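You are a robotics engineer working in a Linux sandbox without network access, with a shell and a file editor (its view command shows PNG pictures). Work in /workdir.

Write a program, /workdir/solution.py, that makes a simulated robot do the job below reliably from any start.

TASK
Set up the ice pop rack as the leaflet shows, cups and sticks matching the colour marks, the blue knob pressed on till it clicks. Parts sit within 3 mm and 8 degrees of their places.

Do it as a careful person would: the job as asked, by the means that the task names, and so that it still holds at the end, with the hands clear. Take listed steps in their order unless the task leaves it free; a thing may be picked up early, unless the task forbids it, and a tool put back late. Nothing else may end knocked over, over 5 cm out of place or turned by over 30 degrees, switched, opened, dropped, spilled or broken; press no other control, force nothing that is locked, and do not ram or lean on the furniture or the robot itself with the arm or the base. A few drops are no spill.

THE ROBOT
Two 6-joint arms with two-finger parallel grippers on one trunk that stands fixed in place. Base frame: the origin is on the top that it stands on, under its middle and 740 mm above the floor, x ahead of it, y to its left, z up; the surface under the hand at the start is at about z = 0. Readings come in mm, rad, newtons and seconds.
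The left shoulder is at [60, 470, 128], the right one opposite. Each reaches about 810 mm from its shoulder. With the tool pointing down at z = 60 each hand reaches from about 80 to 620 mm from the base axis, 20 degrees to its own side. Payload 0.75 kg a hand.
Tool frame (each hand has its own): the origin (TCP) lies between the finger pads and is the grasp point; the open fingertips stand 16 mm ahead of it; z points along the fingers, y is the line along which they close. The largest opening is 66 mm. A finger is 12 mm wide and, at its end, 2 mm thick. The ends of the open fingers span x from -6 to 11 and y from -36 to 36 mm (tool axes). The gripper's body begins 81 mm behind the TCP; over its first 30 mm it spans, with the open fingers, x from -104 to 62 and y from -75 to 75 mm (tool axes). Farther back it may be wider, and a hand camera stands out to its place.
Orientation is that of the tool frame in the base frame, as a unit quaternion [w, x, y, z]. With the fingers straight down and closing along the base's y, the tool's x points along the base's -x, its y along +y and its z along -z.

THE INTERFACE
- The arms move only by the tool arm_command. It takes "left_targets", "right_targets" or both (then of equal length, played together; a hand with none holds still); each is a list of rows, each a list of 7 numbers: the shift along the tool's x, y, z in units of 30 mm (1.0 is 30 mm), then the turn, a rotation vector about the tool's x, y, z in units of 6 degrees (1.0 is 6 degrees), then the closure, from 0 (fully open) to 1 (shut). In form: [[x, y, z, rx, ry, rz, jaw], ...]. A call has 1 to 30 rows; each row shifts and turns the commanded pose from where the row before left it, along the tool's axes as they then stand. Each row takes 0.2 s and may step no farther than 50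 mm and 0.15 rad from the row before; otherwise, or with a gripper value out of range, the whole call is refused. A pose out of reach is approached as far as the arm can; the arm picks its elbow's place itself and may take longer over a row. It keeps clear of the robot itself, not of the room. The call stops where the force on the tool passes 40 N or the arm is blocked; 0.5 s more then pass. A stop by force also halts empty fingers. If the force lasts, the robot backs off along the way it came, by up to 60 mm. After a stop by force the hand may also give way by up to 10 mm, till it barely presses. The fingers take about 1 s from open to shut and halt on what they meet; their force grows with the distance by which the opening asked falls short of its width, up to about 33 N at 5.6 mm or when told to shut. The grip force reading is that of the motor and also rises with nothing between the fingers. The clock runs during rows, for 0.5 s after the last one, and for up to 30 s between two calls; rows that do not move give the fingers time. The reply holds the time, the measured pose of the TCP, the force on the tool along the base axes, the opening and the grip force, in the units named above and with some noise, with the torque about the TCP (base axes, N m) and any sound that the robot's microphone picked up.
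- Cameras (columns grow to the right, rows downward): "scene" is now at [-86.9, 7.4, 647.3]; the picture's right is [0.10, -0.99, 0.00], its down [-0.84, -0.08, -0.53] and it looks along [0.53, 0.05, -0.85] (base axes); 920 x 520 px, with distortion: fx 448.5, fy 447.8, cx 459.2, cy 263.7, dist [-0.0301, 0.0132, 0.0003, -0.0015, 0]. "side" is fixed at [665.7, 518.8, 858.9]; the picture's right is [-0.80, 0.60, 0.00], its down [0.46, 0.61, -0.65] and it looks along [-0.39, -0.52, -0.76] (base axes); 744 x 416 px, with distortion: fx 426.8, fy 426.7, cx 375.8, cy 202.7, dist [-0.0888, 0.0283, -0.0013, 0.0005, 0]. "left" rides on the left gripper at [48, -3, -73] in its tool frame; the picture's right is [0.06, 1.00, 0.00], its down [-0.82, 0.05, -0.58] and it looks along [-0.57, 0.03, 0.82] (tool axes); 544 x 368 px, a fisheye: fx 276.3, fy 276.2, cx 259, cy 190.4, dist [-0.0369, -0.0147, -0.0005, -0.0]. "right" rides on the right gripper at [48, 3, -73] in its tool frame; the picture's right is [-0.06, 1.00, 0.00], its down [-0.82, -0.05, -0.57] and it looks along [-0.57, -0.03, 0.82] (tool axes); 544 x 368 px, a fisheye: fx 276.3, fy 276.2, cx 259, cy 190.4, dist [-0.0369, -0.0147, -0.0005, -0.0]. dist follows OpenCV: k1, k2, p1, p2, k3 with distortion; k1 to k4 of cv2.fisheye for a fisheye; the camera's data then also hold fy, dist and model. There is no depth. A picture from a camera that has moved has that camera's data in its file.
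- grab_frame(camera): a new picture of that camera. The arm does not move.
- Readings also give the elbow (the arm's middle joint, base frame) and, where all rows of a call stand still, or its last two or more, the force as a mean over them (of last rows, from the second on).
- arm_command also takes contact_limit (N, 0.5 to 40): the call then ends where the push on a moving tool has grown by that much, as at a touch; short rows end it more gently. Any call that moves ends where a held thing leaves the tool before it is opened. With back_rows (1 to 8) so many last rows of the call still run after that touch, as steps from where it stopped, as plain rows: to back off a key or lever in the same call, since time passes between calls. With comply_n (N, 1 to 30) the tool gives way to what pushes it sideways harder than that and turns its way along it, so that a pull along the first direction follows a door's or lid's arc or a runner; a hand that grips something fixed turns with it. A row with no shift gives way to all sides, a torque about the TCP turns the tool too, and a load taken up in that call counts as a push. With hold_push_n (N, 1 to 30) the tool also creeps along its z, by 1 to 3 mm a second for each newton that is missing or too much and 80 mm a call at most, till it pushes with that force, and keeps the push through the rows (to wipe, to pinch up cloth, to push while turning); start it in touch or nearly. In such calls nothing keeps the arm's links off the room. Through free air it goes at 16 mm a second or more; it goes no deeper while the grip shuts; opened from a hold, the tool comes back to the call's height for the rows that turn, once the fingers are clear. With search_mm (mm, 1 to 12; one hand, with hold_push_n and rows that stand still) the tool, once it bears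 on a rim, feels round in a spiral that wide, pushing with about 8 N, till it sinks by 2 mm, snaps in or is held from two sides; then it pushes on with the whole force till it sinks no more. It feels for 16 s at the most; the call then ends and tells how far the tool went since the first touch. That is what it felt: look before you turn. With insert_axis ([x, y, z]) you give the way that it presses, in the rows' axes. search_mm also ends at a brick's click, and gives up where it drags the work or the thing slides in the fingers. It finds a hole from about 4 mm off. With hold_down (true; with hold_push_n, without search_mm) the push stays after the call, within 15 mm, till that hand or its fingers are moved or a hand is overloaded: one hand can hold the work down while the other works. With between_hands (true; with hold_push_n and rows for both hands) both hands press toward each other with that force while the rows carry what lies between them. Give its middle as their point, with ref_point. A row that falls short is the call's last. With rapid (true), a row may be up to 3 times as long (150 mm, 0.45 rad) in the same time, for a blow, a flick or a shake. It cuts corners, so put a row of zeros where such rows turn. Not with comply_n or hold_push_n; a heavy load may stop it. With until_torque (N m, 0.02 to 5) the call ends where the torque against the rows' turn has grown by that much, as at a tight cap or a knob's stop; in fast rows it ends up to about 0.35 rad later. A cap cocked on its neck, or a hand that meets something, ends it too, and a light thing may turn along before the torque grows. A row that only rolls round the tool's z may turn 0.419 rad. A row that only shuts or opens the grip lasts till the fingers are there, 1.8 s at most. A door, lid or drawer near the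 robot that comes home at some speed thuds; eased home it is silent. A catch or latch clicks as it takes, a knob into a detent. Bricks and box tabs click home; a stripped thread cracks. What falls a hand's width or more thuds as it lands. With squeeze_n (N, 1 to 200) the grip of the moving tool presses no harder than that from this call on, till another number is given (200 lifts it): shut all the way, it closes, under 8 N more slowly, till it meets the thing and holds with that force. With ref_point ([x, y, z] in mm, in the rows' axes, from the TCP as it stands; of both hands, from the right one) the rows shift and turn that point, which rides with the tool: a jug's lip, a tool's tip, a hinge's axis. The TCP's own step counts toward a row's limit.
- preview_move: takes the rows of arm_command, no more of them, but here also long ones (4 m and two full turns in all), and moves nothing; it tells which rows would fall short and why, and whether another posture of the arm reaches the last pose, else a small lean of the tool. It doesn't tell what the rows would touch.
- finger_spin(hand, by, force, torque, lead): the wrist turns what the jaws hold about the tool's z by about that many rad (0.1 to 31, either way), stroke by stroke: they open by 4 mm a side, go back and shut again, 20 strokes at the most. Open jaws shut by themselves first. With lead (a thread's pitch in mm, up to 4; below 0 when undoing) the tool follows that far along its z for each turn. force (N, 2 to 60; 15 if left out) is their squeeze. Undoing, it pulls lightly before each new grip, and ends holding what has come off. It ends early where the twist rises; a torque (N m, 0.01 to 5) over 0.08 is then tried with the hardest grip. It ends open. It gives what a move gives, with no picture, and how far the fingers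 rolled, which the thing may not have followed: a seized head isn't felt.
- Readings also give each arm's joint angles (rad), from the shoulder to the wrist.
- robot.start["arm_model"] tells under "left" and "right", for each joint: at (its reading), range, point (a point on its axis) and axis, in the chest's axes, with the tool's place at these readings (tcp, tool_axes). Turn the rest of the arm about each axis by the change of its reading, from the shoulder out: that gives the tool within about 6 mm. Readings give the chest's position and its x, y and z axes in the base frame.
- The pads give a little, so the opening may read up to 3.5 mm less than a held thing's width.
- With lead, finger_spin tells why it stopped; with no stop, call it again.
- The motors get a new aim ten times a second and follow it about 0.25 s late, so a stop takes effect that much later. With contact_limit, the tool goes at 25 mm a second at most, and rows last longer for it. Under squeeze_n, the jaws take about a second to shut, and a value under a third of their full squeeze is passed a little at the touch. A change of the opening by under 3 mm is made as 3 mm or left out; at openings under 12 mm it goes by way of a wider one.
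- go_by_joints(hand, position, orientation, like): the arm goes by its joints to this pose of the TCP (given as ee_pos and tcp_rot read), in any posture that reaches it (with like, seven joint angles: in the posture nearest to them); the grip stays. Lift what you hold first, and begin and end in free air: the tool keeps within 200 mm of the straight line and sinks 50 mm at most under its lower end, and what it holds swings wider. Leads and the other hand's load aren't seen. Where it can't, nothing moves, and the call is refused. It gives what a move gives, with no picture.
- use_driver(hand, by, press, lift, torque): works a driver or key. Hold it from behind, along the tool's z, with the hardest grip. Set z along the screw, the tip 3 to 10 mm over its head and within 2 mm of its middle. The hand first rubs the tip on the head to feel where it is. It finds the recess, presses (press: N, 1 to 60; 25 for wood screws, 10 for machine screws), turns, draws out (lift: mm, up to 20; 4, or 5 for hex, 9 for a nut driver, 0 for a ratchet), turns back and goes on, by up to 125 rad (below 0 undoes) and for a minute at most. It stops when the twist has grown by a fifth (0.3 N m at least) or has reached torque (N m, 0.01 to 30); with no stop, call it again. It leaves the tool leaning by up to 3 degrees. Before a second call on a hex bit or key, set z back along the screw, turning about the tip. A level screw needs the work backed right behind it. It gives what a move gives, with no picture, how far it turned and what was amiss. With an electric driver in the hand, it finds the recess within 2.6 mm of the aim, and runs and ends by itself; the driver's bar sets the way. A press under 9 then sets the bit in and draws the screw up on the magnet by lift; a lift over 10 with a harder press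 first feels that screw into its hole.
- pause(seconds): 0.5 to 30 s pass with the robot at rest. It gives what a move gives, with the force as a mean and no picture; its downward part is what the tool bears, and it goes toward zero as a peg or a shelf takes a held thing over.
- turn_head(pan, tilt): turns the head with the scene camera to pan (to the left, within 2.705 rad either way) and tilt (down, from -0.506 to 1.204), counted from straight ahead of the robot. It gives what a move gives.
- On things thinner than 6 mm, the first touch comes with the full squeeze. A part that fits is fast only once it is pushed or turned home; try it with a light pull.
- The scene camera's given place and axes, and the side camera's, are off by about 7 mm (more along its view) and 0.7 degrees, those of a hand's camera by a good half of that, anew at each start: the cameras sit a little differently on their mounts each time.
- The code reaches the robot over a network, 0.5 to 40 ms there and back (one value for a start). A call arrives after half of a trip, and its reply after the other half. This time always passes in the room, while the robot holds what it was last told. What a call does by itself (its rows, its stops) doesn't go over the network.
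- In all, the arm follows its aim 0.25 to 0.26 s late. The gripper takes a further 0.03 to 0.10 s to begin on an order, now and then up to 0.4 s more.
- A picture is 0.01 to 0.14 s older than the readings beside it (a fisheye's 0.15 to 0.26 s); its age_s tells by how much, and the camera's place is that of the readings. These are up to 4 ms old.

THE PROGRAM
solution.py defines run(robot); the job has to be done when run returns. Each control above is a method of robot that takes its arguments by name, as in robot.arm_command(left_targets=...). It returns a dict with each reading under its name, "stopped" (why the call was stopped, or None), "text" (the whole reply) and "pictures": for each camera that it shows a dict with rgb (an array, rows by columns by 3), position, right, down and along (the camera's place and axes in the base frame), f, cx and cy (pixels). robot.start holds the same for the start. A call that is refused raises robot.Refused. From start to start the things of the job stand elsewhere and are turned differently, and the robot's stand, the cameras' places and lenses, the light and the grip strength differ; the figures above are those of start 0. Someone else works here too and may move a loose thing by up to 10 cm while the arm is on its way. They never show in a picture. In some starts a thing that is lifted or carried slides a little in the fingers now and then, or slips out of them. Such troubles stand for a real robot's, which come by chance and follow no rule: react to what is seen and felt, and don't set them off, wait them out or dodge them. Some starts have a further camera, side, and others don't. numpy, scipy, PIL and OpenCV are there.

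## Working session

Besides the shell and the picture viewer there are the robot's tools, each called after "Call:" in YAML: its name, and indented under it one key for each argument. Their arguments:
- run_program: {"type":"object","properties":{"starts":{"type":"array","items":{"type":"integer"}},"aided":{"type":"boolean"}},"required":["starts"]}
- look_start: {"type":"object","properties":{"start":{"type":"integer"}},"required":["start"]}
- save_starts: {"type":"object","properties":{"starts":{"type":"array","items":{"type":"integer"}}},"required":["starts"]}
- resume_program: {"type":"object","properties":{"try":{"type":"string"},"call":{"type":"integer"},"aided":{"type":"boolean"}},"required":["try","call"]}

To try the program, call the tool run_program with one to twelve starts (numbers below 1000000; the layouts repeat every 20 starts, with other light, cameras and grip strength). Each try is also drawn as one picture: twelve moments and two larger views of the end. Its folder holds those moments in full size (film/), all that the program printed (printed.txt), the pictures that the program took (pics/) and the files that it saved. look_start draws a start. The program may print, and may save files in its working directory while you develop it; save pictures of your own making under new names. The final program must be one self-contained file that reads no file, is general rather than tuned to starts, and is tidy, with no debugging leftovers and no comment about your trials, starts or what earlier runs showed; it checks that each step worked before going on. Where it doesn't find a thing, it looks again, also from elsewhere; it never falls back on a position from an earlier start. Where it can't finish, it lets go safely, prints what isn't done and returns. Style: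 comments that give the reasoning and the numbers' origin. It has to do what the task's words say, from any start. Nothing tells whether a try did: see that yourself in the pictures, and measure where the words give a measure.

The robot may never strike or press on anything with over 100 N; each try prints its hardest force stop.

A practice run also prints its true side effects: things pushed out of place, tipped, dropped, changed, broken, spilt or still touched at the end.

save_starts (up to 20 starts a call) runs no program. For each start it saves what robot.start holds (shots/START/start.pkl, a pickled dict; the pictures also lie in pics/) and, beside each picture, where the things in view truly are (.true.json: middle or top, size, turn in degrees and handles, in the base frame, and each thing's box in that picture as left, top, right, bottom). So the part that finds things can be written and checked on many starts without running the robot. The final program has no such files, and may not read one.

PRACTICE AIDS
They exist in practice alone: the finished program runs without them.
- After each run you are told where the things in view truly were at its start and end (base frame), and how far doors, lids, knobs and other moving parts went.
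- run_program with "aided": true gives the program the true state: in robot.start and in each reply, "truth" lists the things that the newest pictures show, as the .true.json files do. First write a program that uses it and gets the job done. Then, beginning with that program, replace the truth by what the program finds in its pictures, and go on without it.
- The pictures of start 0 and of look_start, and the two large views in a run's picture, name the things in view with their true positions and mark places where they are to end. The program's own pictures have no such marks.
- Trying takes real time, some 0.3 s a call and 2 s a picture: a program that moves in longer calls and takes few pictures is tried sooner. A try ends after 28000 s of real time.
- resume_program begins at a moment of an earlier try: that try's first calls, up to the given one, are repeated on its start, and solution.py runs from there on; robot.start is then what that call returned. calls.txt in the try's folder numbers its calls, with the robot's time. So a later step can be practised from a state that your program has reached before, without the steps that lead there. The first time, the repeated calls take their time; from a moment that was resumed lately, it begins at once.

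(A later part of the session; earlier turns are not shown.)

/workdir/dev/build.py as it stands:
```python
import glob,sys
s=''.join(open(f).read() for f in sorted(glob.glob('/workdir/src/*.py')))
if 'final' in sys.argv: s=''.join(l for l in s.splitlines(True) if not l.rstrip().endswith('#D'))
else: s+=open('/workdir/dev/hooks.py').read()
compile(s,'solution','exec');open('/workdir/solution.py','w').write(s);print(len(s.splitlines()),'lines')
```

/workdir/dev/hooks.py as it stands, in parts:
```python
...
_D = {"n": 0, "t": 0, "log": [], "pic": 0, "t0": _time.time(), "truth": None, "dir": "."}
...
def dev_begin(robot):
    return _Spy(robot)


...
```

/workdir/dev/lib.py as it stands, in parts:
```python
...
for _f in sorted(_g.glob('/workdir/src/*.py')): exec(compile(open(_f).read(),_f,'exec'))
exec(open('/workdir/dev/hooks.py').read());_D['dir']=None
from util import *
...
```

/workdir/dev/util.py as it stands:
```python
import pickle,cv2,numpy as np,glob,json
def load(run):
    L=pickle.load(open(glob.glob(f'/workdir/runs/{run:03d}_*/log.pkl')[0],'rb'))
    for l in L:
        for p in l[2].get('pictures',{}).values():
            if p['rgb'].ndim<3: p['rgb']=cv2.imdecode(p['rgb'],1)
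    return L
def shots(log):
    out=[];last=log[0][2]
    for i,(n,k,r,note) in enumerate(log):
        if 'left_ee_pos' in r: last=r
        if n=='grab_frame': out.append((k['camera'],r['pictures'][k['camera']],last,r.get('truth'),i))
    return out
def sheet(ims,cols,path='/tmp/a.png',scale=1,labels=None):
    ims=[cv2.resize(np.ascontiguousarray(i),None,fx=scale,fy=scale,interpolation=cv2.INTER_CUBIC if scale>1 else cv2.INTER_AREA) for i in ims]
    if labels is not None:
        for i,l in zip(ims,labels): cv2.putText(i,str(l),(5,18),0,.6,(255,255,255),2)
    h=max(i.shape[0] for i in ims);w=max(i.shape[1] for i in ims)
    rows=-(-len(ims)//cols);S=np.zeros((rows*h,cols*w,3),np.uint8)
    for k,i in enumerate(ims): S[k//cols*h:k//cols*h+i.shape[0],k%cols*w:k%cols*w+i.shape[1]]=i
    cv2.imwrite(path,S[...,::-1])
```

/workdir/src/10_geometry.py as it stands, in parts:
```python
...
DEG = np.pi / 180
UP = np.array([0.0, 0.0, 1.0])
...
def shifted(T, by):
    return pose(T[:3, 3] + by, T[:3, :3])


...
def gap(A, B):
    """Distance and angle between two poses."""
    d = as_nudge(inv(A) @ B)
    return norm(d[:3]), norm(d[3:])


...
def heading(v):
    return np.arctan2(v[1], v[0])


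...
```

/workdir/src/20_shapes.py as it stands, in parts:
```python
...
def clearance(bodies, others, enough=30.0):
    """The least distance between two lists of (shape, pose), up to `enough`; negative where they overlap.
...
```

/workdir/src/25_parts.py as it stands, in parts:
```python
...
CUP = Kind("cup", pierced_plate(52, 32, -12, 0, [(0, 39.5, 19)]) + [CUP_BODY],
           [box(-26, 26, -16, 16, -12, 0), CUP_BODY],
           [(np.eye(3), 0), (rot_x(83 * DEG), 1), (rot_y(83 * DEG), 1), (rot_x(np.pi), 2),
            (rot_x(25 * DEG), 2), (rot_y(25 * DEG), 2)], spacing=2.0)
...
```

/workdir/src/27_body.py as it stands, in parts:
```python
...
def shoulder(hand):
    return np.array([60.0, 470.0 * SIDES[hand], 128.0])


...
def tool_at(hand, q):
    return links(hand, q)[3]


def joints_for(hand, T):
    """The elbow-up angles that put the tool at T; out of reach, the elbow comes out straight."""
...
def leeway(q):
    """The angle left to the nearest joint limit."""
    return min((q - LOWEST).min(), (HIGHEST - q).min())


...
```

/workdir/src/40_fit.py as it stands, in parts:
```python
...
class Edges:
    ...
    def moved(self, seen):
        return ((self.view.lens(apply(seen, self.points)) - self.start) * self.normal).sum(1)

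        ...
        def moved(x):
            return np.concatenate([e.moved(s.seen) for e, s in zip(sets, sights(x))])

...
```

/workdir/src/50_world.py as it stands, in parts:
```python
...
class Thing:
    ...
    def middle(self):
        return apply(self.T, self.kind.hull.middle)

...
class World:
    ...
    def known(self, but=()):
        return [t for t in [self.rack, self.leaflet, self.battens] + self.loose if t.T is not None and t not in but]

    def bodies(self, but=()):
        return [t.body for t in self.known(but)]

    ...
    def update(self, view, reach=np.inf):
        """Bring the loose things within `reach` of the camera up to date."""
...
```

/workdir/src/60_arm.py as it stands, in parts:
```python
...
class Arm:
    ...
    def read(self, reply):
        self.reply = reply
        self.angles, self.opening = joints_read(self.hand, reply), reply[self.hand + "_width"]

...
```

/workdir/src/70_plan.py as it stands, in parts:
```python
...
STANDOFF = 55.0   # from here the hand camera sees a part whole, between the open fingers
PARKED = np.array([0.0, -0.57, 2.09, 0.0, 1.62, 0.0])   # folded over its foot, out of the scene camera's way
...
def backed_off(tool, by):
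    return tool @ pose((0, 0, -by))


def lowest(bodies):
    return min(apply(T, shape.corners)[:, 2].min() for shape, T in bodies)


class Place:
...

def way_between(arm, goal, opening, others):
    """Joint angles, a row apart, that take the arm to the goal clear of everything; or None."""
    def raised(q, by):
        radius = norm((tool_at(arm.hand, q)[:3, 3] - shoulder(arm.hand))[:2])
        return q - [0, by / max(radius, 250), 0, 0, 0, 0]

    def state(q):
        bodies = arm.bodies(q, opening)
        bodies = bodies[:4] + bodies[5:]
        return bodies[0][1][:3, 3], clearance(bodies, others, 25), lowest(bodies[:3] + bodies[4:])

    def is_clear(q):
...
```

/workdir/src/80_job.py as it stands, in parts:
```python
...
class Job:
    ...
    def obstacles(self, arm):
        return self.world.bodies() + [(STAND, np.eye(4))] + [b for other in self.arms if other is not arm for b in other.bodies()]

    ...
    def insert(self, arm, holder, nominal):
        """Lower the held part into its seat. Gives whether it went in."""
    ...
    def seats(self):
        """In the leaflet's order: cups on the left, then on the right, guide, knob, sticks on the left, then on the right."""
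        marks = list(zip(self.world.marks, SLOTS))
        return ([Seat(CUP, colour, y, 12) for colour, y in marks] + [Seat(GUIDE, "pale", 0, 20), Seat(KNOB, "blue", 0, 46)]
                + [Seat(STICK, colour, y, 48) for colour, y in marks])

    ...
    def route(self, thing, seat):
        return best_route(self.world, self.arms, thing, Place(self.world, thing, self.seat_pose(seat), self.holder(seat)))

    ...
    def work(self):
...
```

```bash
cd /workdir && cat src/80_job*
```

```text
# ---------------------------------------------------------------- the job

Seat = collections.namedtuple("Seat", "kind colour y z")   # where a part's top ends up, in the rack's frame


def tool_pose(at, camera_side, lean):
    """The tool pointing down with its camera toward a heading, and leaning that way."""
    return pose(at, rot_z(camera_side) @ rot_x(np.pi) @ rot_y(-lean))


class Job:
    def __init__(self, robot):
        self.robot, self.world = robot, World()
        self.arms = [Arm(robot, hand) for hand in SIDES]
        self.head_error = np.eye(4)

    # ---- looking and getting about

    def look(self, arm=None):
        """A picture from an arm's camera, or from the head's."""
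        camera = arm.hand if arm else "scene"
        covers = [(STAND, np.eye(4))] + [b for other in self.arms if other is not arm for b in other.bodies()]
        if arm:
            covers.append((fingers(round(arm.opening), 1.0), arm.tool))
        view = View(self.robot.grab_frame(camera=camera)["pictures"][camera], covers)
        view.T = arm.tool @ arm.mount if arm else view.T @ self.head_error
        return view

    def obstacles(self, arm):
        return self.world.bodies() + [(STAND, np.eye(4))] + [b for other in self.arms if other is not arm for b in other.bodies()]

    def travel(self, arm, goal, opening=None):
        """Take an arm to these joint angles, with the other one parked. Gives whether it got there."""
        if goal is not PARKED:
            for other in self.arms:
                if other is not arm:
                    self.park(other)
        for _ in range(3):
            arm.anchor()
            path = way_between(arm, goal, max(opening or 0, arm.opening), self.obstacles(arm))
            if path is None:
                note("no way")  #D
                return False
            if opening is not None:
                arm.jaw = 1 - opening / WIDEST
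            if arm.follow(path):
                return True
        return False

    def park(self, arm):
        if np.abs(arm.q - PARKED).max() > 0.15 and not self.travel(arm, PARKED):
            raise Unfinished(f"the {arm.hand} arm finds no free way back")

    def can_stand(self, arm, tool, room):
        q = joints_for(arm.hand, tool)
        bodies = arm_bodies(arm.hand, q, WIDEST)[:3]
        return leeway(q) > 0.1 and lowest(bodies) > 110 and clearance(bodies, self.obstacles(arm), room) >= room

    # ---- getting to know the table and the robot

    def find_fixtures(self):
        """Find the rack and the leaflet, turning the head where they don't show."""
        world = self.world
        for head in (None, (0.0, 1.0), (0.4, 0.95), (-0.4, 0.95), (0.0, 0.75)):
            if head:
                self.robot.turn_head(pan=head[0], tilt=head[1])
            view = self.look()
            world.find_table(view)
            if world.find_rack(view) and world.find_leaflet(view):
                return view
        raise Unfinished("the rack or its leaflet is not to be seen")

    def calibrate(self, scene):
        """The readings are off by some degrees in each joint, and each camera sits a little off its mount.
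        The fingers show how a hand's camera sits, and the rack, seen from three sides by each, shows the rest."""
        world, sightings = self.world, []
        guess = np.r_[world.rack.T[:2, 3], heading(world.rack.T[:, 0])]

        def errors(x):
            rack = pose((x[0], x[1], DECK), rot_z(x[2]))
            found = [miss(tool_at(arm.hand, angles + x[3:].reshape(2, 6)[self.arms.index(arm)]) @ arm.mount,
                          rack @ inv(seen), (0, 0, 100)) / np.repeat([0.8, 0.005], 3) for arm, angles, seen in sightings]
            return np.r_[(x[:3] - guess) / (12, 12, 0.015), x[3:] / np.tile(np.repeat([0.012, 0.04], 3), 2), *found]

        for arm in self.arms:
            side, shots = SIDES[arm.hand], []
            for at, camera_side, lean, opening in (((0, 150, 125), 90, 10, 66), ((-90, 90, 125), 170, 5, 50),
                                                   ((0, 70, 120), 90, 35, 34)):
                tool = world.rack.T @ tool_pose(np.multiply(at, (1, side, 1)), side * camera_side * DEG, lean * DEG)
                inward = unit((shoulder(arm.hand) - tool[:3, 3]) * (1, 1, 0))
                tool = next((T for by in range(0, 240, 20) if self.can_stand(arm, T := shifted(tool, by * inward), 30)), None)
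                if tool is not None and self.travel(arm, joints_for(arm.hand, tool), opening):
                    shots.append((self.look(arm), arm.angles, arm.opening))
            nominal = arm.mount
            found = search_and_fit(lambda d: [Sight(view, blade, inv(nominal @ nudge(d)) @ pose((0, s * opening / 2, 0)), [], "dark")
                                              for view, _, opening in shots for s, blade in FINGER_BLADES.items()],
                                   [2.2, 2.2, 4, 0.004, 0.004, 0.004])
            arm.mount = nominal @ nudge(found.x)
            note("mount", arm.hand, found.x * [1, 1, 1, 57, 57, 57], np.array(found.shares))  #D
            for view, angles, opening in shots:
                tool = tool_at(arm.hand, angles + arm.offsets)
                view.T = tool @ arm.mount
                covers = [(fingers(round(opening), 1.0), tool)]
                known = any(a is arm for a, _, _ in sightings)
                found = search_and_fit(lambda d: [sight(view, RACK.shape, world.rack.T, covers, camera=view.T @ nudge(d))],
                                       np.repeat([4, 0.015] if known else [9, 0.04], 3), 4000, 6)
                note("rack", found.x * [1, 1, 1, 57, 57, 57], found.shares[0])  #D
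                show("cal", [sight(view, RACK.shape, world.rack.T, covers, camera=view.T @ nudge(found.x))])  #D
                if found.shares[0] > 0.55:
                    sightings.append((arm, angles, inv(view.T @ nudge(found.x)) @ world.rack.T))
                    x = least_squares(errors, np.r_[guess, np.zeros(12)], loss="soft_l1", f_scale=2).x
                    world.rack.T = pose((x[0], x[1], DECK), rot_z(x[2]))
                    self.arms[0].offsets, self.arms[1].offsets = x[3:].reshape(2, 6)
            if not any(a is arm for a, _, _ in sightings):
                raise Unfinished(f"the {arm.hand} hand's camera doesn't make out the rack")
        note("offsets", x[:2], x[2:] / DEG, "\n", errors(x)[15:].reshape(-1, 6))  #D
        found = search_and_fit(lambda d: [sight(scene, RACK.shape, world.rack.T, scene.covers, camera=scene.T @ nudge(d))],
                               [5, 5, 9, 0.008, 0.008, 0.008])
        self.head_error = nudge(found.x)
        note("head", found.x * [1, 1, 1, 57, 57, 57], found.shares)  #D
        scene = View(scene.picture, scene.covers)
        scene.T = scene.T @ self.head_error
        world.find_table(scene)
        world.find_leaflet(scene)
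        return scene

    def survey(self):
        for arm in self.arms:
            self.park(arm)
        view = self.look()
        self.world.update(view)
        show_world("survey", self.world, view)  #D
        return view

    def unseen(self, view, points):
        """Which points a picture doesn't show."""
        own = apply(inv(view.T), points)
        hidden = ~view.shows(view.lens(own), 15) | (own[:, 2] < 20) | (norm(own, axis=1) > (380 if view.fisheye else np.inf))
        for shape, T in view.covers + self.world.bodies():
            back = inv(T)
            hidden[~hidden] = shape.hides(apply(back, view.T[:3, 3]), apply(back, points[~hidden]))
        return hidden

    def hunt(self, wanted):
        """Look with the head, then with the hands into what was hidden from it, till one of these things is found."""
        world, view = self.world, self.survey()
        grid = np.array(list(itertools.product(range(-40, 720, 22), range(-700, 701, 22), [8.0])))
        grid = grid[(world.inside_table(grid) > 30) & (STAND.distance(grid) > 10)]
        for shape, T in world.bodies():
            grid = grid[shape.distance(apply(inv(T), grid)) > 6]
        grid = grid[apply(inv(world.leaflet.T), grid)[:, 0] < np.where(np.abs(grid[:, 1] - world.leaflet.T[1, 3]) < 210, 0, 150)]
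        points, rng = grid[self.unseen(view, grid)], np.random.default_rng(len(grid))
        lens = self.look(self.arms[0]) if all(t.T is None for t in wanted) else None
        for _ in range(12):
            if any(t.T is not None for t in wanted):
                return
            if len(points) < 6:
                points = grid
            options = []
            for target in points[rng.integers(len(points), size=150)]:
                arm = self.arms[rng.integers(2)]
                tool = tool_pose((0, 0, 0), rng.uniform(-np.pi, np.pi), rng.uniform(-35, 25) * DEG)
                # The clearest part of a hand's picture lies 15 degrees off the fingers' way, beside their tips.
                sightline = tool[:3, :3] @ (-0.26, 0, 0.97)
                tool[:3, 3] = target - rng.uniform(220, 280) * sightline - tool[:3, :3] @ arm.mount[:3, 3]
                if self.can_stand(arm, tool, 25):
                    lens.T, lens.covers = tool @ arm.mount, [(fingers(WIDEST), tool)]
                    options.append((self.unseen(lens, points).sum(), arm, tool))
            if options:
                _, arm, tool = min(options, key=lambda o: o[0])
                if self.travel(arm, joints_for(arm.hand, tool), WIDEST):
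                    view = self.look(arm)
                    world.update(view, 400)
                    show_world("hunt", world, view)  #D
                    points = points[self.unseen(view, points)]
        if all(t.T is None for t in wanted):
            raise Unfinished(f"{wanted[0]} is not to be found")

    # ---- taking and putting

    def take(self, thing, carry):
        """Look at a part from close by, and lift it. Gives False, with empty hands, where it is not as planned."""
        world, arm, grasp = self.world, carry.arm, carry.grasp
        planned = carry.tool @ inv(grasp.tool)
        if not self.travel(arm, joints_for(arm.hand, backed_off(carry.tool, STANDOFF)), grasp.opening):
            return False
        view = self.look(arm)
        thing.T = None
        world.update(view, 260)
        show_world("hover", world, view, thing)  #D
        for back, slack in ((22, 20), (0, 6)):
            if thing.T is None:
                break
            T = thing.kind.nearest(thing.T, planned)
            tool, (far, turn) = T @ grasp.tool, gap(T, planned)
            note("seen off by", as_nudge(inv(planned) @ T) * [1, 1, 1, 57, 57, 57])  #D
            if far > slack or turn > 20 * DEG or room_for(arm, tool, grasp.opening, world.bodies([thing])) < -1:
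                break
            planned = T
            if back:
                arm.glide(backed_off(tool, back))
                view = self.look(arm)
                world.recheck(view, thing)
                show_world("near", world, view, thing)  #D
                continue
            arm.trim(backed_off(tool, 20), PAD, (1.5, 1.5, 4, 0.03, 0.03, 0.03))
            arm.glide(tool, 5, touch=12)
            note("at grasp", miss(arm.tool, tool, PAD) * [1, 1, 1, 57, 57, 57])  #D
            if norm(miss(arm.tool, tool, PAD)[:3]) < 5 and arm.trim(tool, PAD, (2.5, 2.5, 1.5, 0.05, 0.05, 0.05)):
                arm.set_jaws(0)
                note("width", arm.opening, miss(arm.tool, tool, PAD) * [1, 1, 1, 57, 57, 57])  #D
                if abs(arm.opening + 1.2 - grasp.width) < 3:
                    # Shutting centres the part between the fingers and squares it to them.
                    d = as_nudge(inv(arm.tool) @ tool) * (1, 0, 1, 0, 1, 0)
                    rise = Place(world, thing, T).rise
                    arm.load, arm.grip, arm.width = thing, nudge(d) @ inv(grasp.tool), arm.opening
                    thing.T, thing.held, thing.home = None, True, None
                    arm.glide(shifted(arm.tool, (rise + 4) * UP), 10)
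                    return True
                arm.set_jaws(grasp.opening)
        if gap(arm.tool, backed_off(carry.tool, STANDOFF))[0] > 15:
            arm.glide(backed_off(arm.tool, 40))
        return False

    def see_grip(self, arm, view):
        """Measure how the part sits in the fingers; it may have slid or swung."""
        thing, about = arm.load, apply(inv(arm.grip), PAD)
        own = view.covers[-1:]

        def sights(d):
            return [sight(view, thing.kind.shape, arm.tool @ varied(arm.grip, d, about), own, thing.colour)]

        near = fit(sights, [2.5, 1, 2.5, 0.025, 0.08, 0.025], (10, 5, 3))
        wide = search_and_fit(sights, [5, 1, 6, 0.025, 0.25, 0.025], 1500, 2)
        found = wide if wide.shares[0] > near.shares[0] + 0.04 else near
        note("grip", found.x * [1, 1, 1, 57, 57, 57], near.shares[0], wide.shares[0])  #D
        if found.shares[0] > 0.3:
            arm.grip = varied(arm.grip, found.x, about)
        view.covers.append((thing.kind.hull, arm.tool @ arm.grip))

    def see_holder(self, view, holder, seat, but=()):
        """Where a picture puts a seat of the rack or the guide; what is left of the arm's error cancels that way."""
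        covers, about = self.world.covers(view, [holder, *but]), apply(inv(holder.T), seat[:3, 3])
        found = fit(lambda d: [sight(view, holder.kind.shape, varied(holder.T, d, about), covers)],
                    np.repeat([2.5, 0.012], 3), (8, 4, 3))
        note("holder", found.x * [1, 1, 1, 57, 57, 57], found.shares[0])  #D
        self.last = sight(view, holder.kind.shape, varied(holder.T, found.x, about), covers)  #D
        return varied(seat, found.x, (0, 0, 0)) if found.shares[0] > 0.35 else seat

    def aim_at(self, arm, holder, seat):
        view = self.look(arm)
        self.see_grip(arm, view)
        seat = self.see_holder(view, holder, seat)
        show("aim", [self.last, sight(view, arm.load.kind.shape, arm.tool @ arm.grip, view.covers[-2:-1], arm.load.colour)])  #D
        return seat

    def insert(self, arm, holder, nominal):
        """Lower the held part into its seat. Gives whether it went in."""
        kind = arm.load.kind
        foot = np.array([0, 0, -2 * kind.hull.half[2]])
        tolerance = {CUP: (1.2, 1.2, 3, 0.02, 0.02, 0.02), GUIDE: (0.7, 0.7, 2, 0.012, 0.03, 0.005),
                     KNOB: (0.7, 0.7, 2, 0.03, 0.03, 0.2), STICK: (1, 0.3, 1.5, 0.03, 0.03, 0.03)}[kind]

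        def tool_for(height):
            return seat @ pose(height * UP) @ inv(arm.grip)

        seat = self.aim_at(arm, holder, nominal)
        for _ in range(5):
            arm.glide(tool_for(ENTRY[kind] + 5), 10)
            for _ in range(3):
                arm.trim(tool_for(ENTRY[kind] + 5), apply(arm.grip, foot), tolerance)
                seat = self.aim_at(arm, holder, nominal)
                error = miss(arm.tool, tool_for(ENTRY[kind] + 5), apply(arm.grip, foot))
                note("error", error * [1, 1, 1, 57, 57, 57])  #D
                if np.abs(error / tolerance).max() < 1.5:
                    break
            end = 6 if kind is KNOB else 0
            for height, stride in ((max(ENTRY[kind] - 8, end), 2.5), (end, 5)):
                through = arm.glide(tool_for(height), stride, touch=8)
                at = apply(inv(seat) @ arm.tool @ arm.grip, foot) - foot
                note("down", at, arm.reply[arm.hand + "_contact_force"])  #D
                if not through:
                    break
            if at[2] < end + 4:
                return kind is not KNOB or self.press(arm, seat)
        return False

    def press(self, arm, seat):
        start = arm.aim
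        for by in range(2, 40, 3):
            arm.send([joints_for(arm.hand, shifted(tool_at(arm.hand, start), -by * UP))])
            note("press", by, apply(inv(seat) @ arm.tool @ arm.grip, (0, 0, 0)), arm.reply[arm.hand + "_contact_force"], arm.reply["text"].split("time_s")[0], arm.reply["text"].split("\n")[-1])  #D
            if "click" in arm.reply["text"] or arm.reply["stopped"]:
                break
        arm.follow([arm.q + 0.002 * np.array([0, -1, 0, 0, 0, 0])])
        return True

    def set_down(self, arm, T):
        """Put the held part on the table, after a look at the spot. Gives whether it got there."""
        view = self.look(arm)
        self.see_grip(arm, view)
        self.world.update(view, 260)
        if clearance([(arm.load.kind.hull, T)], self.world.bodies(), 10) < 10:
            return False
        arm.glide(shifted(T, 8 * UP) @ inv(arm.grip))
        arm.trim(shifted(T, 8 * UP) @ inv(arm.grip), PAD, (5, 5, 3, 0.025, 0.025, 0.1))
        arm.glide(shifted(T, -2 * UP) @ inv(arm.grip), 2.5, touch=6)
        note("set down", (arm.tool @ arm.grip)[2, 3] - T[2, 3])  #D
        return True

    def let_go(self, arm, opening):
        thing, arm.load = arm.load, None
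        thing.T, thing.held = arm.tool @ arm.grip, False
        arm.set_jaws(opening)
        arm.glide(backed_off(arm.tool, STANDOFF - 10), 8)

    def put(self, carry):
        arm, place = carry.arm, carry.place
        over = shifted(carry.end, (place.rise + 8) * UP) @ inv(arm.grip)
        if not self.travel(arm, joints_for(arm.hand, over)):
            raise Unfinished(f"there is no free way for {arm.load}")
        if not (self.insert(arm, place.holder, carry.end) if place.holder else self.set_down(arm, carry.end)):
            raise Unfinished(f"{arm.load} doesn't go in")
        self.let_go(arm, carry.grasp.opening)

    def check(self, arm, thing, seat):
        """See whether a part sits in its seat, within 2.5 mm and 6 degrees."""
        world, view = self.world, self.look(arm)
        nominal = self.seat_pose(seat)
        there = self.see_holder(view, self.holder(seat), nominal)
        thing.T = None
        T, share = world.refine(view, Guess(thing.kind, there, 0, True), thing.colour, loosely=True)
        T = thing.kind.nearest(T, there)
        far, turn = gap(T, there)
        note("check", thing, as_nudge(inv(there) @ T) * [1, 1, 1, 57, 57, 57], share)  #D
        show("check", [self.last, sight(view, thing.kind.shape, T, world.covers(view), thing.colour)])  #D
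        if share > 0.4 and far < 2.5 and turn < 6 * DEG:
            thing.T, thing.home = T @ inv(there) @ nominal if thing.kind is GUIDE else nominal, seat
        else:
            world.update(view, 260)

    # ---- the leaflet's steps

    def seat_pose(self, seat):
        if seat.kind in (KNOB, STICK):
            return self.world.guide.T @ pose((0, seat.y, seat.z - 20))
        return self.world.rack.T @ pose((0, seat.y, seat.z))

    def holder(self, seat):
        return self.world.guide if seat.kind in (KNOB, STICK) else self.world.rack

    def seats(self):
        """In the leaflet's order: cups on the left, then on the right, guide, knob, sticks on the left, then on the right."""
        marks = list(zip(self.world.marks, SLOTS))
        return ([Seat(CUP, colour, y, 12) for colour, y in marks] + [Seat(GUIDE, "pale", 0, 20), Seat(KNOB, "blue", 0, 46)]
                + [Seat(STICK, colour, y, 48) for colour, y in marks])

    def open_seats(self):
        return [seat for seat in self.seats() if all(t.home != seat for t in self.world.loose)]

    def route(self, thing, seat):
        return best_route(self.world, self.arms, thing, Place(self.world, thing, self.seat_pose(seat), self.holder(seat)))

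    def work_on(self, seat):
        """Carry a part one stage toward a seat."""
        things = [t for t in self.world.loose if (t.kind, t.colour) == seat[:2] and not t.home]
        if all(t.T is None for t in things):
            self.hunt(things)
        # Of two like parts, the one farther to the left serves the left seat, if it can be had.
        for thing in sorted((t for t in things if t.T is not None), key=lambda t: -t.middle[1] * np.sign(seat.y)):
            if found := self.route(thing, seat):
                break
        else:
            raise Unfinished(f"no grasp takes {things[0]} to its place")
        route = found[1]
        note("=====", thing, thing.middle, seat.y, [(c.arm.hand, c.grasp.width, round(c.grasp.lean / DEG), round(c.cost, 1)) for c in route])  #D
        arm = route[0].arm
        try:
            if self.take(thing, route[0]):
                self.put(route[0])
                if len(route) == 1:
                    self.check(arm, thing, seat)
        except Slipped:
            note("SLIPPED", arm.reply["text"].split("time_s")[0])  #D
            arm.load, thing.held = None, False
            arm.glide(shifted(arm.tool, 30 * UP))
            self.survey()

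    def work(self):
        for arm in self.arms:
            self.park(arm)
        scene = self.find_fixtures()
        self.world.update(scene)
        scene = self.calibrate(scene)
        for thing in self.world.loose:
            thing.T = None
        self.world.update(scene)
        show_world("survey", self.world, scene)  #D
        tries = collections.Counter()
        while seats := self.open_seats():
            tries[seats[0]] += 1
            if tries[seats[0]] > 10:
                raise Unfinished(f"the {seats[0].kind.name} won't stay in its place")
            self.work_on(seats[0])
        for arm in self.arms:
            self.park(arm)


def run(robot):
    robot = dev_begin(robot)  #D
    job = Job(robot)
    try:
        job.work()
        print("The rack is set up.")
    except Unfinished as trouble:
        print(f"Not finished: {trouble}.")
    finally:  #D
        dev_end(job)  #D
```

```bash
cd /workdir && python dev/build.py
```

```text
1811 lines
```

Call:
run_program:
  starts: [1]
  aided: true

```text
start 1: the program ran to its end; ended at 63 s after 19 calls; force stops 0; side effects: none; picture: runs/006_start1/film.png
truly, at the start (base frame, mm): red ice pop cup middle [209.0, 390.0, 37.0], turned 65.0 degrees; red ice pop stick middle [247.0, -370.0, 48.0], turned -123.0 degrees; yellow ice pop cup middle [124.0, 175.0, 37.0], turned 30.0 degrees; yellow ice pop stick middle [478.0, -230.0, 48.0], turned -102.0 degrees; green ice pop cup middle [305.0, 396.0, 37.0], turned -47.0 degrees; green ice pop stick middle [303.0, -283.0, 48.0], turned -123.0 degrees; yellow ice pop cup middle [169.0, 261.0, 37.0], turned 73.0 degrees; yellow ice pop stick middle [275.0, -326.0, 48.0], turned -123.0 degrees; green ice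 pop cup middle [129.0, 78.0, 37.0], turned -172.0 degrees; green ice pop stick middle [457.0, -331.0, 48.0], turned -102.0 degrees; red ice pop cup middle [486.0, 11.0, 37.0], turned -59.0 degrees; red ice pop stick middle [468.0, -280.0, 48.0], turned -102.0 degrees; stick guide middle [237.0, -54.0, 18.0], turned -98.0 degrees; lock knob middle [111.0, 2.0, 13.0], turned 6.0 degrees; cup rest middle [385.0, 255.0, 33.0], turned -90.0 degrees; cup rest middle [270.0, 255.0, 33.0], turned -90.0 degrees
truly, at the end (base frame, mm): red ice pop cup middle [209.0, 390.0, 37.0], turned 65.0 degrees; red ice pop stick middle [247.0, -370.0, 48.0], turned -123.0 degrees; yellow ice pop cup middle [124.0, 175.0, 37.0], turned 30.0 degrees; yellow ice pop stick middle [478.0, -230.0, 48.0], turned -102.0 degrees; green ice pop cup middle [305.0, 396.0, 37.0], turned -47.0 degrees; green ice pop stick middle [303.0, -283.0, 48.0], turned -123.0 degrees; yellow ice pop cup middle [169.0, 261.0, 37.0], turned 73.0 degrees; yellow ice pop stick middle [275.0, -326.0, 48.0], turned -123.0 degrees; green ice pop cup middle [129.0, 78.0, 37.0], turned -172.0 degrees; green ice pop stick middle [457.0, -331.0, 48.0], turned -102.0 degrees; red ice pop cup middle [486.0, 11.0, 37.0], turned -59.0 degrees; red ice pop stick middle [468.0, -280.0, 48.0], turned -102.0 degrees; stick guide middle [237.0, -54.0, 18.0], turned -98.0 degrees; lock knob middle [111.0, 2.0, 13.0], turned 6.0 degrees; stick rest middle [275.0, -326.0, 31.0], turned -123.0 degrees; cup rest middle [270.0, 255.0, 33.0], turned -90.0 degrees
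[11 29s] mount left [ 1.74  1.78  0.56 -0.04  0.24 -0.21] [0.74 0.81 0.81 0.83 0.68 0.61]
[11 29s] rack [-5.04  0.15 -4.16 -1.89  0.49 -2.39] 0.76
[11 29s] rack [-0.99 -0.03  1.37  0.26  0.16  0.07] 0.77
[11 29s] rack [-0.55  0.97 -0.93  0.13  0.09 -0.23] 0.74
[18 50s] mount right [ 6.47  2.05  0.8   0.13  0.14 -0.03] [0.81 0.81 0.74 0.69 0.71 0.55]
[18 50s] rack [-1.17 -2.43 -6.12  0.66  1.97 -0.12] 0.79
[18 50s] rack [ 0.31 -0.13  1.46  0.03  0.18  0.05] 0.77
[18 50s] rack [ 0.53  1.89 -1.33  0.14 -0.19  0.14] 0.80
[18 50s] offsets [377.38 -53.29] [-0.6   0.3  -0.39 -0.06 -2.17 -0.19 -1.32 -0.79 -0.27 -0.03  0.56  1.89 -1.92] 
 [[ 0.14 -0.02  0.43 -0.01 -0.47 -0.17]
 [ 0.04 -0.49 -1.17  0.39  0.12 -0.1 ]
 [-0.27  0.61  0.83  0.51  0.37  0.34]
 [-0.23 -0.06  0.1  -0.42  0.27  0.33]
 [ 0.48  0.56 -1.37  0.09 -0.09  0.38]
 [-0.16 -0.57  1.69 -0.74  0.23 -0.54]]
[18 50s] head [-0.06 -3.59 -2.46 -0.3   0.28  0.29] [np.float64(0.7985122827138252)]
[18 50s] survey lost []
[18 50s] ===== the red cup [212.41 390.95  36.41] 108 [('left', 52, 0, np.float64(1.1))]
[19 63s] no way
[19 63s] ===== the red cup [212.41 390.95  36.41] 108 [('left', 52, 0, np.float64(1.1))]
[19 63s] no way
[19 63s] ===== the red cup [212.41 390.95  36.41] 108 [('left', 52, 0, np.float64(1.1))]
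[19 63s] no way
[19 63s] ===== the red cup [212.41 390.95  36.41] 108 [('left', 52, 0, np.float64(1.1))]
[19 63s] no way
[19 63s] ===== the red cup [212.41 390.95  36.41] 108 [('left', 52, 0, np.float64(1.1))]
[19 63s] no way
[19 63s] ===== the red cup [212.41 390.95  36.41] 108 [('left', 52, 0, np.float64(1.1))]
[19 63s] no way
[19 63s] ===== the red cup [212.41 390.95  36.41] 108 [('left', 52, 0, np.float64(1.1))]
[19 63s] no way
[19 63s] ===== the red cup [212.41 390.95  36.41] 108 [('left', 52, 0, np.float64(1.1))]
[19 63s] no way
[19 63s] ===== the red cup [212.41 390.95  36.41] 108 [('left', 52, 0, np.float64(1.1))]
[19 63s] no way
[19 63s] ===== the red cup [212.41 390.95  36.41] 108 [('left', 52, 0, np.float64(1.1))]
[19 63s] no way
Not finished: the cup won't stay in its place.
[19 63s] real 59.96 cpu 21.67 pictures 7
```

```bash
cd /workdir && cat > dev/replay.py <<'EOF'
from lib import *
class End(BaseException): pass
class Replay:
    class Refused(Exception): pass
    def __init__(s,run,upto=10**9):
        s.L=load(run);s.start=s.L[0][2];s.i=0;s.upto=upto
    def __getattr__(s,n):
        def f(**k):
            s.i+=1
            if s.i>=len(s.L) or s.i>s.upto: raise End('end')
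            m,kk,r,_=s.L[s.i]
            if m!=n: raise End(f'differs at {s.i}: {n} vs {m}')
            if 'refused' in r: raise s.Refused(r['refused'])
            return r
        return f
def replay(run,upto=10**9,dir=None):
    _D['dir']=dir
    job=Job(dev_begin(Replay(run,upto)))
    try: job.work()
    except (End,Unfinished) as e: print('ENDED',repr(e))
    return job
EOF
cat > /tmp/t.py <<'EOF'
import sys;sys.path.insert(0,'/workdir/dev')
from replay import *
job=replay(6)
w=job.world
for t in w.known(): print(t,t.middle,heading(t.T[:,0])/DEG)
arm=job.arms[0]
th=[t for t in w.pops if t.kind is CUP and t.colour=='red' and t.middle[1]>300][0]
r=job.route(th,job.seats()[0])[1][0]
g=joints_for('left',backed_off(r.tool,STANDOFF));print(g,arm.q)
oth=job.obstacles(arm)
for q in np.linspace(arm.q,g,12):
    b=arm.bodies(q,66);print(b[0][1][:3,3],[round(clearance([x],oth,25),1) for x in b],lowest(b[:3]))
EOF
python /tmp/t.py | tail -42
```

```text
Traceback (most recent call last):
  File "/tmp/t.py", line 3, in <module>
    job=replay(6)
  File "/workdir/dev/replay.py", line 17, in replay
    _D['dir']=dir
    ^^
NameError: name '_D' is not defined
```

View /workdir/runs/006_start1/v0018_survey.jpg

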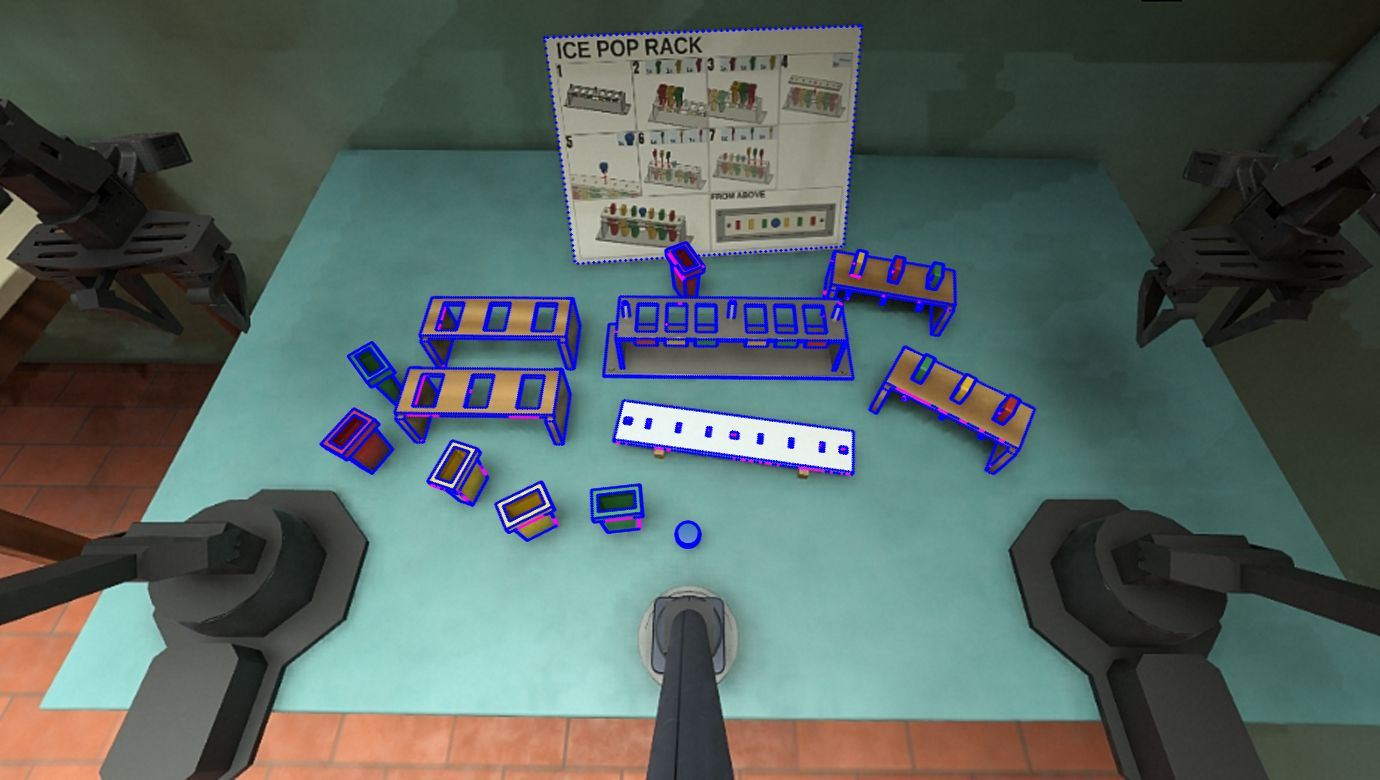

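```bash
cd /workdir && sed -i '1a from lib import _D' dev/replay.py && python /tmp/t.py | tail -42
```

```text
[19 63s] no way
[19 63s] ===== the red cup [212.41 390.95  36.41] 108 [('left', 52, 0, np.float64(1.1))]
[19 63s] no way
[19 63s] ===== the red cup [212.41 390.95  36.41] 108 [('left', 52, 0, np.float64(1.1))]
[19 63s] no way
[19 63s] ===== the red cup [212.41 390.95  36.41] 108 [('left', 52, 0, np.float64(1.1))]
[19 63s] no way
ENDED Unfinished("the cup won't stay in its place")
the rack [377.38 -53.29  53.  ] -0.5979180406131177
the leaflet [657.04 -25.41 134.69] 5.909246966688056
the battens [234.72 -55.58   7.  ] 171.43889846967016
the cup rest [271.71 253.35  32.61] -0.5872867406867137
the stick rest [ 269.42 -328.13   30.36] 146.96345200645283
the cup rest [386.38 251.75  32.35] -0.49348820327709325
the stick rest [ 461.72 -283.61   29.43] 167.5226555051708
the guide [234.74 -55.58  18.34] 171.43889846967016
the red cup [212.41 390.95  36.41] 153.09853753733492
the yellow cup [171.75 261.33  36.25] 161.81547018586198
the green cup [129.33  77.44  36.97] 96.93023337962799
the red cup [483.82   6.65  36.36] 27.85286642989857
the yellow cup [125.32 175.38  36.37] 119.0488532830452
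the green cup [308.95 393.75  36.84] 42.22983600049949
the red stick [ 241.05 -371.77   47.54] 143.43798662792184
the yellow stick [ 269.56 -327.73   47.5 ] 143.68958354778488
the green stick [ 450.5  -334.38   46.79] 164.11073403279485
the red stick [ 461.82 -283.51   46.72] 162.78341746565334
the yellow stick [ 472.83 -233.43   46.73] 160.93553994188784
the green stick [ 298.39 -285.39   47.3 ] 146.16123707216056
the knob [109.98   1.48  12.94] -0.0762430440244916
[-0.52 -0.59  2.42  0.01  1.32  1.52] [ 0.   -0.57  2.09 -0.    1.62  0.  ]
[248.18 469.62 228.06] [25, 25, 25, np.float64(20.3), np.float64(-7.0)] 212.516227193994
[247.62 460.99 219.56] [25, 25, 25, np.float64(21.6), np.float64(-7.0)] 204.06529785310715
[246.45 452.43 211.05] [25, 25, 25, np.float64(23.0), np.float64(-7.0)] 195.6085716021103
[244.66 444.   202.55] [25, 25, 25, np.float64(22.1), np.float64(-7.0)] 187.13803442848715
[242.26 435.74 194.05] [25, 25, 25, np.float64(20.6), np.float64(-7.0)] 178.60932264470472
[239.28 427.69 185.56] [25, 25, 25, np.float64(20.4), np.float64(-7.0)] 170.0987369205001
[235.73 419.92 177.1 ] [25, 25, 25, np.float64(21.8), np.float64(-7.0)] 161.61871115850732
[231.64 412.45 168.65] [25, 25, 25, np.float64(20.0), np.float64(-7.0)] 153.17667895298914
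[227.02 405.34 160.24] [25, 25, 25, np.float64(19.8), np.float64(-7.0)] 144.77954962029827
[221.91 398.62 151.87] [25, 25, 25, np.float64(20.2), np.float64(-7.0)] 136.43367185535723
[216.34 392.34 143.55] [25, 25, 25, np.float64(20.8), np.float64(-7.0)] 128.1294532211286
[210.36 386.52 135.27] [25, 25, 25, np.float64(20.9), np.float64(-7.0)] 119.80050164474378
```

```bash
cd /workdir && python - <<'EOF'
import re
p='src/70_plan.py';s=open(p).read()
s=s.replace("""        bodies = bodies[:4] + bodies[5:]
        return bodies[0][1][:3, 3], clearance(bodies, others, 25), lowest(bodies[:3] + bodies[4:])
""","""        bodies = bodies[:3] + bodies[5:]   # the upper arm never comes near anything
        return bodies[0][1][:3, 3], clearance(bodies, others, 25), lowest(bodies)
""")
open(p,'w').write(s)
EOF
python dev/build.py
```

```text
1811 lines
```

Call:
run_program:
  starts: [1]
  aided: true

```text
start 1: the program ran to its end; ended at 81 s after 27 calls; force stops 0; side effects: ip cup0 is still touched; picture: runs/007_start1/film.png
truly, at the start (base frame, mm): red ice pop cup middle [209.0, 390.0, 37.0], turned 65.0 degrees; red ice pop stick middle [247.0, -370.0, 48.0], turned -123.0 degrees; yellow ice pop cup middle [124.0, 175.0, 37.0], turned 30.0 degrees; yellow ice pop stick middle [478.0, -230.0, 48.0], turned -102.0 degrees; green ice pop cup middle [305.0, 396.0, 37.0], turned -47.0 degrees; green ice pop stick middle [303.0, -283.0, 48.0], turned -123.0 degrees; yellow ice pop cup middle [169.0, 261.0, 37.0], turned 73.0 degrees; yellow ice pop stick middle [275.0, -326.0, 48.0], turned -123.0 degrees; green ice pop cup middle [129.0, 78.0, 37.0], turned -172.0 degrees; green ice pop stick middle [457.0, -331.0, 48.0], turned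 -102.0 degrees; red ice pop cup middle [486.0, 11.0, 37.0], turned -59.0 degrees; red ice pop stick middle [468.0, -280.0, 48.0], turned -102.0 degrees; stick guide middle [237.0, -54.0, 18.0], turned -98.0 degrees; lock knob middle [111.0, 2.0, 13.0], turned 6.0 degrees; cup rest middle [385.0, 255.0, 33.0], turned -90.0 degrees; cup rest middle [270.0, 255.0, 33.0], turned -90.0 degrees
truly, at the end (base frame, mm): red ice pop cup middle [209.0, 390.0, 72.0], turned 65.0 degrees; red ice pop stick middle [247.0, -370.0, 48.0], turned -123.0 degrees; yellow ice pop cup middle [124.0, 175.0, 37.0], turned 30.0 degrees; yellow ice pop stick middle [478.0, -230.0, 48.0], turned -102.0 degrees; green ice pop cup middle [305.0, 396.0, 37.0], turned -47.0 degrees; green ice pop stick middle [303.0, -283.0, 48.0], turned -123.0 degrees; yellow ice pop cup middle [169.0, 261.0, 37.0], turned 73.0 degrees; yellow ice pop stick middle [275.0, -326.0, 48.0], turned -123.0 degrees; green ice pop cup middle [129.0, 78.0, 37.0], turned -172.0 degrees; green ice pop stick middle [457.0, -331.0, 48.0], turned -102.0 degrees; red ice pop cup middle [486.0, 11.0, 37.0], turned -59.0 degrees; red ice pop stick middle [468.0, -280.0, 48.0], turned -102.0 degrees; stick guide middle [237.0, -54.0, 18.0], turned -98.0 degrees; lock knob middle [111.0, 2.0, 13.0], turned 6.0 degrees; cup rest middle [270.0, 255.0, 33.0], turned -90.0 degrees; cup rest middle [385.0, 255.0, 33.0], turned -90.0 degrees
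[11 30s] mount left [ 1.74  1.76  0.56 -0.05  0.23 -0.21] [0.73 0.82 0.79 0.83 0.68 0.62]
[11 30s] rack [-4.55  0.25 -3.65 -1.9   0.32 -2.53] 0.74
[11 30s] rack [-0.58  0.2   1.34  0.12  0.12  0.05] 0.76
[11 30s] rack [-1.1   1.21 -1.27  0.15  0.16  0.06] 0.75
[18 52s] mount right [ 6.5   2.07  0.79  0.14  0.12 -0.03] [0.8  0.81 0.74 0.68 0.72 0.59]
[18 52s] rack [-1.22 -2.32 -5.89  0.67  2.08 -0.14] 0.79
[18 52s] rack [ 0.48 -0.42  1.01 -0.04  0.09 -0.08] 0.77
[18 52s] rack [ 0.43  1.26 -0.8   0.09 -0.26  0.36] 0.79
[18 52s] offsets [376.57 -52.79] [-0.64  0.3  -0.47  0.07 -2.24 -0.18 -1.22 -0.68 -0.23 -0.05  0.54  1.96 -1.81] 
 [[ 0.25 -0.35  0.13 -0.13  0.01 -0.06]
 [ 0.34 -0.21 -1.24  0.18  0.07  0.03]
 [-0.69  0.72  1.14  0.61 -0.1   0.26]
 [-0.11 -0.26  0.27 -0.18  0.18  0.43]
 [ 0.18  0.5  -0.97 -0.21 -0.29  0.67]
 [ 0.01 -0.34  1.07 -0.56  0.55 -0.86]]
[18 52s] head [-0.29 -3.09 -2.97 -0.31  0.26  0.32] [np.float64(0.7987619712495149)]
[18 52s] survey lost []
[18 52s] ===== the red cup [212.22 392.06  35.89] 108 [('left', 52, 0, np.float64(1.1))]
[21 74s] hover [208.31 387.99  36.6 ] tilt 1 true off [-0.69 -2.01 -0.4 ] 0
[21 74s] seen off by [-1.68 -4.34  0.74 -1.6   0.03  1.35]
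[23 76s] near [208.88 388.73  36.23] tilt 0 true off [-0.12 -1.27 -0.77] 0
[23 76s] seen off by [ 0.12  0.45 -0.35  0.72 -0.14  0.66]
[25 78s] at grasp [ 0.33  0.51  0.06  0.06 -0.13  0.28]
[26 80s] width 50.70 [ 0.98  0.53  0.68 -0.2  -0.17  0.53]
[27 81s] no way
Not finished: there is no free way for the red cup.
[27 81s] real 76.10 cpu 26.40 pictures 9
```

```bash
cd /workdir && cat > /tmp/t.py <<'EOF'
import sys;sys.path.insert(0,'/workdir/dev')
import replay as R
from replay import *
import lib
orig=lib.way_between
last={}
def wb(arm,goal,opening,others):
    last.update(arm=arm,goal=goal,opening=opening,others=others);return orig(arm,goal,opening,others)
lib.way_between=wb
job=replay(7)
arm=last['arm'];g=last['goal'];oth=last['others'];print(g,arm.q)
for q in np.linspace(arm.q,g,12):
    b=arm.bodies(q,51);b=b[:3]+b[5:];print(b[0][1][:3,3],[round(float(clearance([x],oth,25)),1) for x in b],lowest(b))
EOF
python /tmp/t.py | tail -14
```

```text
ENDED Unfinished('there is no free way for the red cup')
[-0.92  0.69  0.6   0.    1.85  0.66] [-0.52 -0.58  2.48 -0.    1.23  1.49]
[207.34 384.54 113.94] [25.0, 25.0, 25.0, 20.5] 33.64754390671936
[236.76 358.9  140.9 ] [25.0, 25.0, 25.0, -0.2] 60.619958212848374
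[264.61 330.93 164.18] [25.0, 25.0, 25.0, 17.0] 83.91552974314307
[290.38 300.98 183.64] [25.0, 25.0, 25.0, 25.0] 103.38651961952179
[313.6  269.49 199.19] [25.0, 25.0, 25.0, 25.0] 118.9364242936625
[333.84 236.92 210.79] [25.0, 25.0, 25.0, 25.0] 130.5353093106166
[350.75 203.79 218.45] [25.0, 25.0, 25.0, 25.0] 138.19813535561485
[364.03 170.69 222.24] [25.0, 25.0, 25.0, 25.0] 141.99276904493627
[373.46 138.18 222.27] [25.0, 25.0, 25.0, 25.0] 142.0385635136019
[378.9  106.89 218.73] [25.0, 25.0, 25.0, 25.0] 138.5042540752651
[380.32  77.43 211.82] [25.0, 25.0, 25.0, 25.0] 131.60519847900676
[377.72  50.38 201.81] [25.0, 25.0, 25.0, 20.0] 121.6
```

```bash
cd /workdir && python - <<'EOF'
p='src/70_plan.py';s=open(p).read()
a=s.index("def way_between");
s=s[:a]+'''def raised(hand, q, by):
    """The angles that lift the tool straight up as far as the arm can, and by the shoulder alone for the rest."""
    tool = tool_at(hand, q)
    for lift in range(by, 0, -20):
        there = joints_for(hand, shifted(tool, lift * UP))
        if leeway(there) > 0 and np.abs(there - q).max() < 1:
            q, by = there, by - lift
            break
    return q - [0, by / max(norm((tool[:3, 3] - shoulder(hand))[:2]), 250), 0, 0, 0, 0]


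def way_between(arm, goal, opening, others):
    """Joint angles, a row apart, that take the arm to the goal clear of everything; or None."""
    def state(q):
        bodies = arm.bodies(q, opening)
        bodies = bodies[:3] + bodies[5:]   # the upper arm never comes near anything
        return bodies[0][1][:3, 3], clearance(bodies, others, 25), lowest(bodies)

    def is_clear(q, margin, height):
        # Near its ends the way may be as tight and as low as they are.
        at, room, low = state(q)
        return (room > min(margin, *(r + 0.006 * margin * norm(at - p) for p, r, _ in ends)) - 3
                and low > min(height, *(z + 0.7 * norm((at - p)[:2]) for p, _, z in ends)) - 8)

    def rows(a, b):
        far, turn = gap(tool_at(arm.hand, a), tool_at(arm.hand, b))
        count = 1 + int(max(far / 32, turn / 0.11, np.abs(b - a).max() / 0.11))
        return list(np.linspace(a, b, count + 1)[1:])

    start = arm.q
    ends = state(start), state(goal)
    folded = np.r_[(start[0] + goal[0]) / 2, PARKED[1:5], (start[5] + goal[5]) / 2]
    vias = [], [folded], [raised(arm.hand, folded, 100)]
    heights = sorted(itertools.product((0, 50, 100, 170), repeat=2), key=sum)
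    # A good way keeps 25 mm off what is known, and 110 mm up, over any part that someone may have moved.
    for (margin, height), via, (up, down) in itertools.product(((25, 110), (12, 40)), vias, heights):
        corners = ([start] + [raised(arm.hand, start, up)] * (up > 0) + via
                   + [raised(arm.hand, goal, down)] * (down > 0) + [goal])
        path = [q for a, b in zip(corners, corners[1:]) for q in rows(a, b)]
        if all(is_clear(q, margin, height) for q in path[2::3] + path[::3] + path[1::3]):
            # The last row is cut up so that the arm eases in.
            before = ([start] + path)[-2]
            return path[:-1] + [before + share * (goal - before) for share in (0.6, 0.9, 1)]
    return None


'''
open(p,'w').write(s)
EOF
python dev/build.py; python /tmp/t.py | tail -14 | head -3
```

```text
1820 lines
ENDED End('end')
[-0.92  0.69  0.6   0.    1.85  0.66] [-0.52 -0.58  2.48 -0.    1.23  1.49]
[207.34 384.54 113.94] [25.0, 25.0, 25.0, 20.5] 33.64754390671936
```

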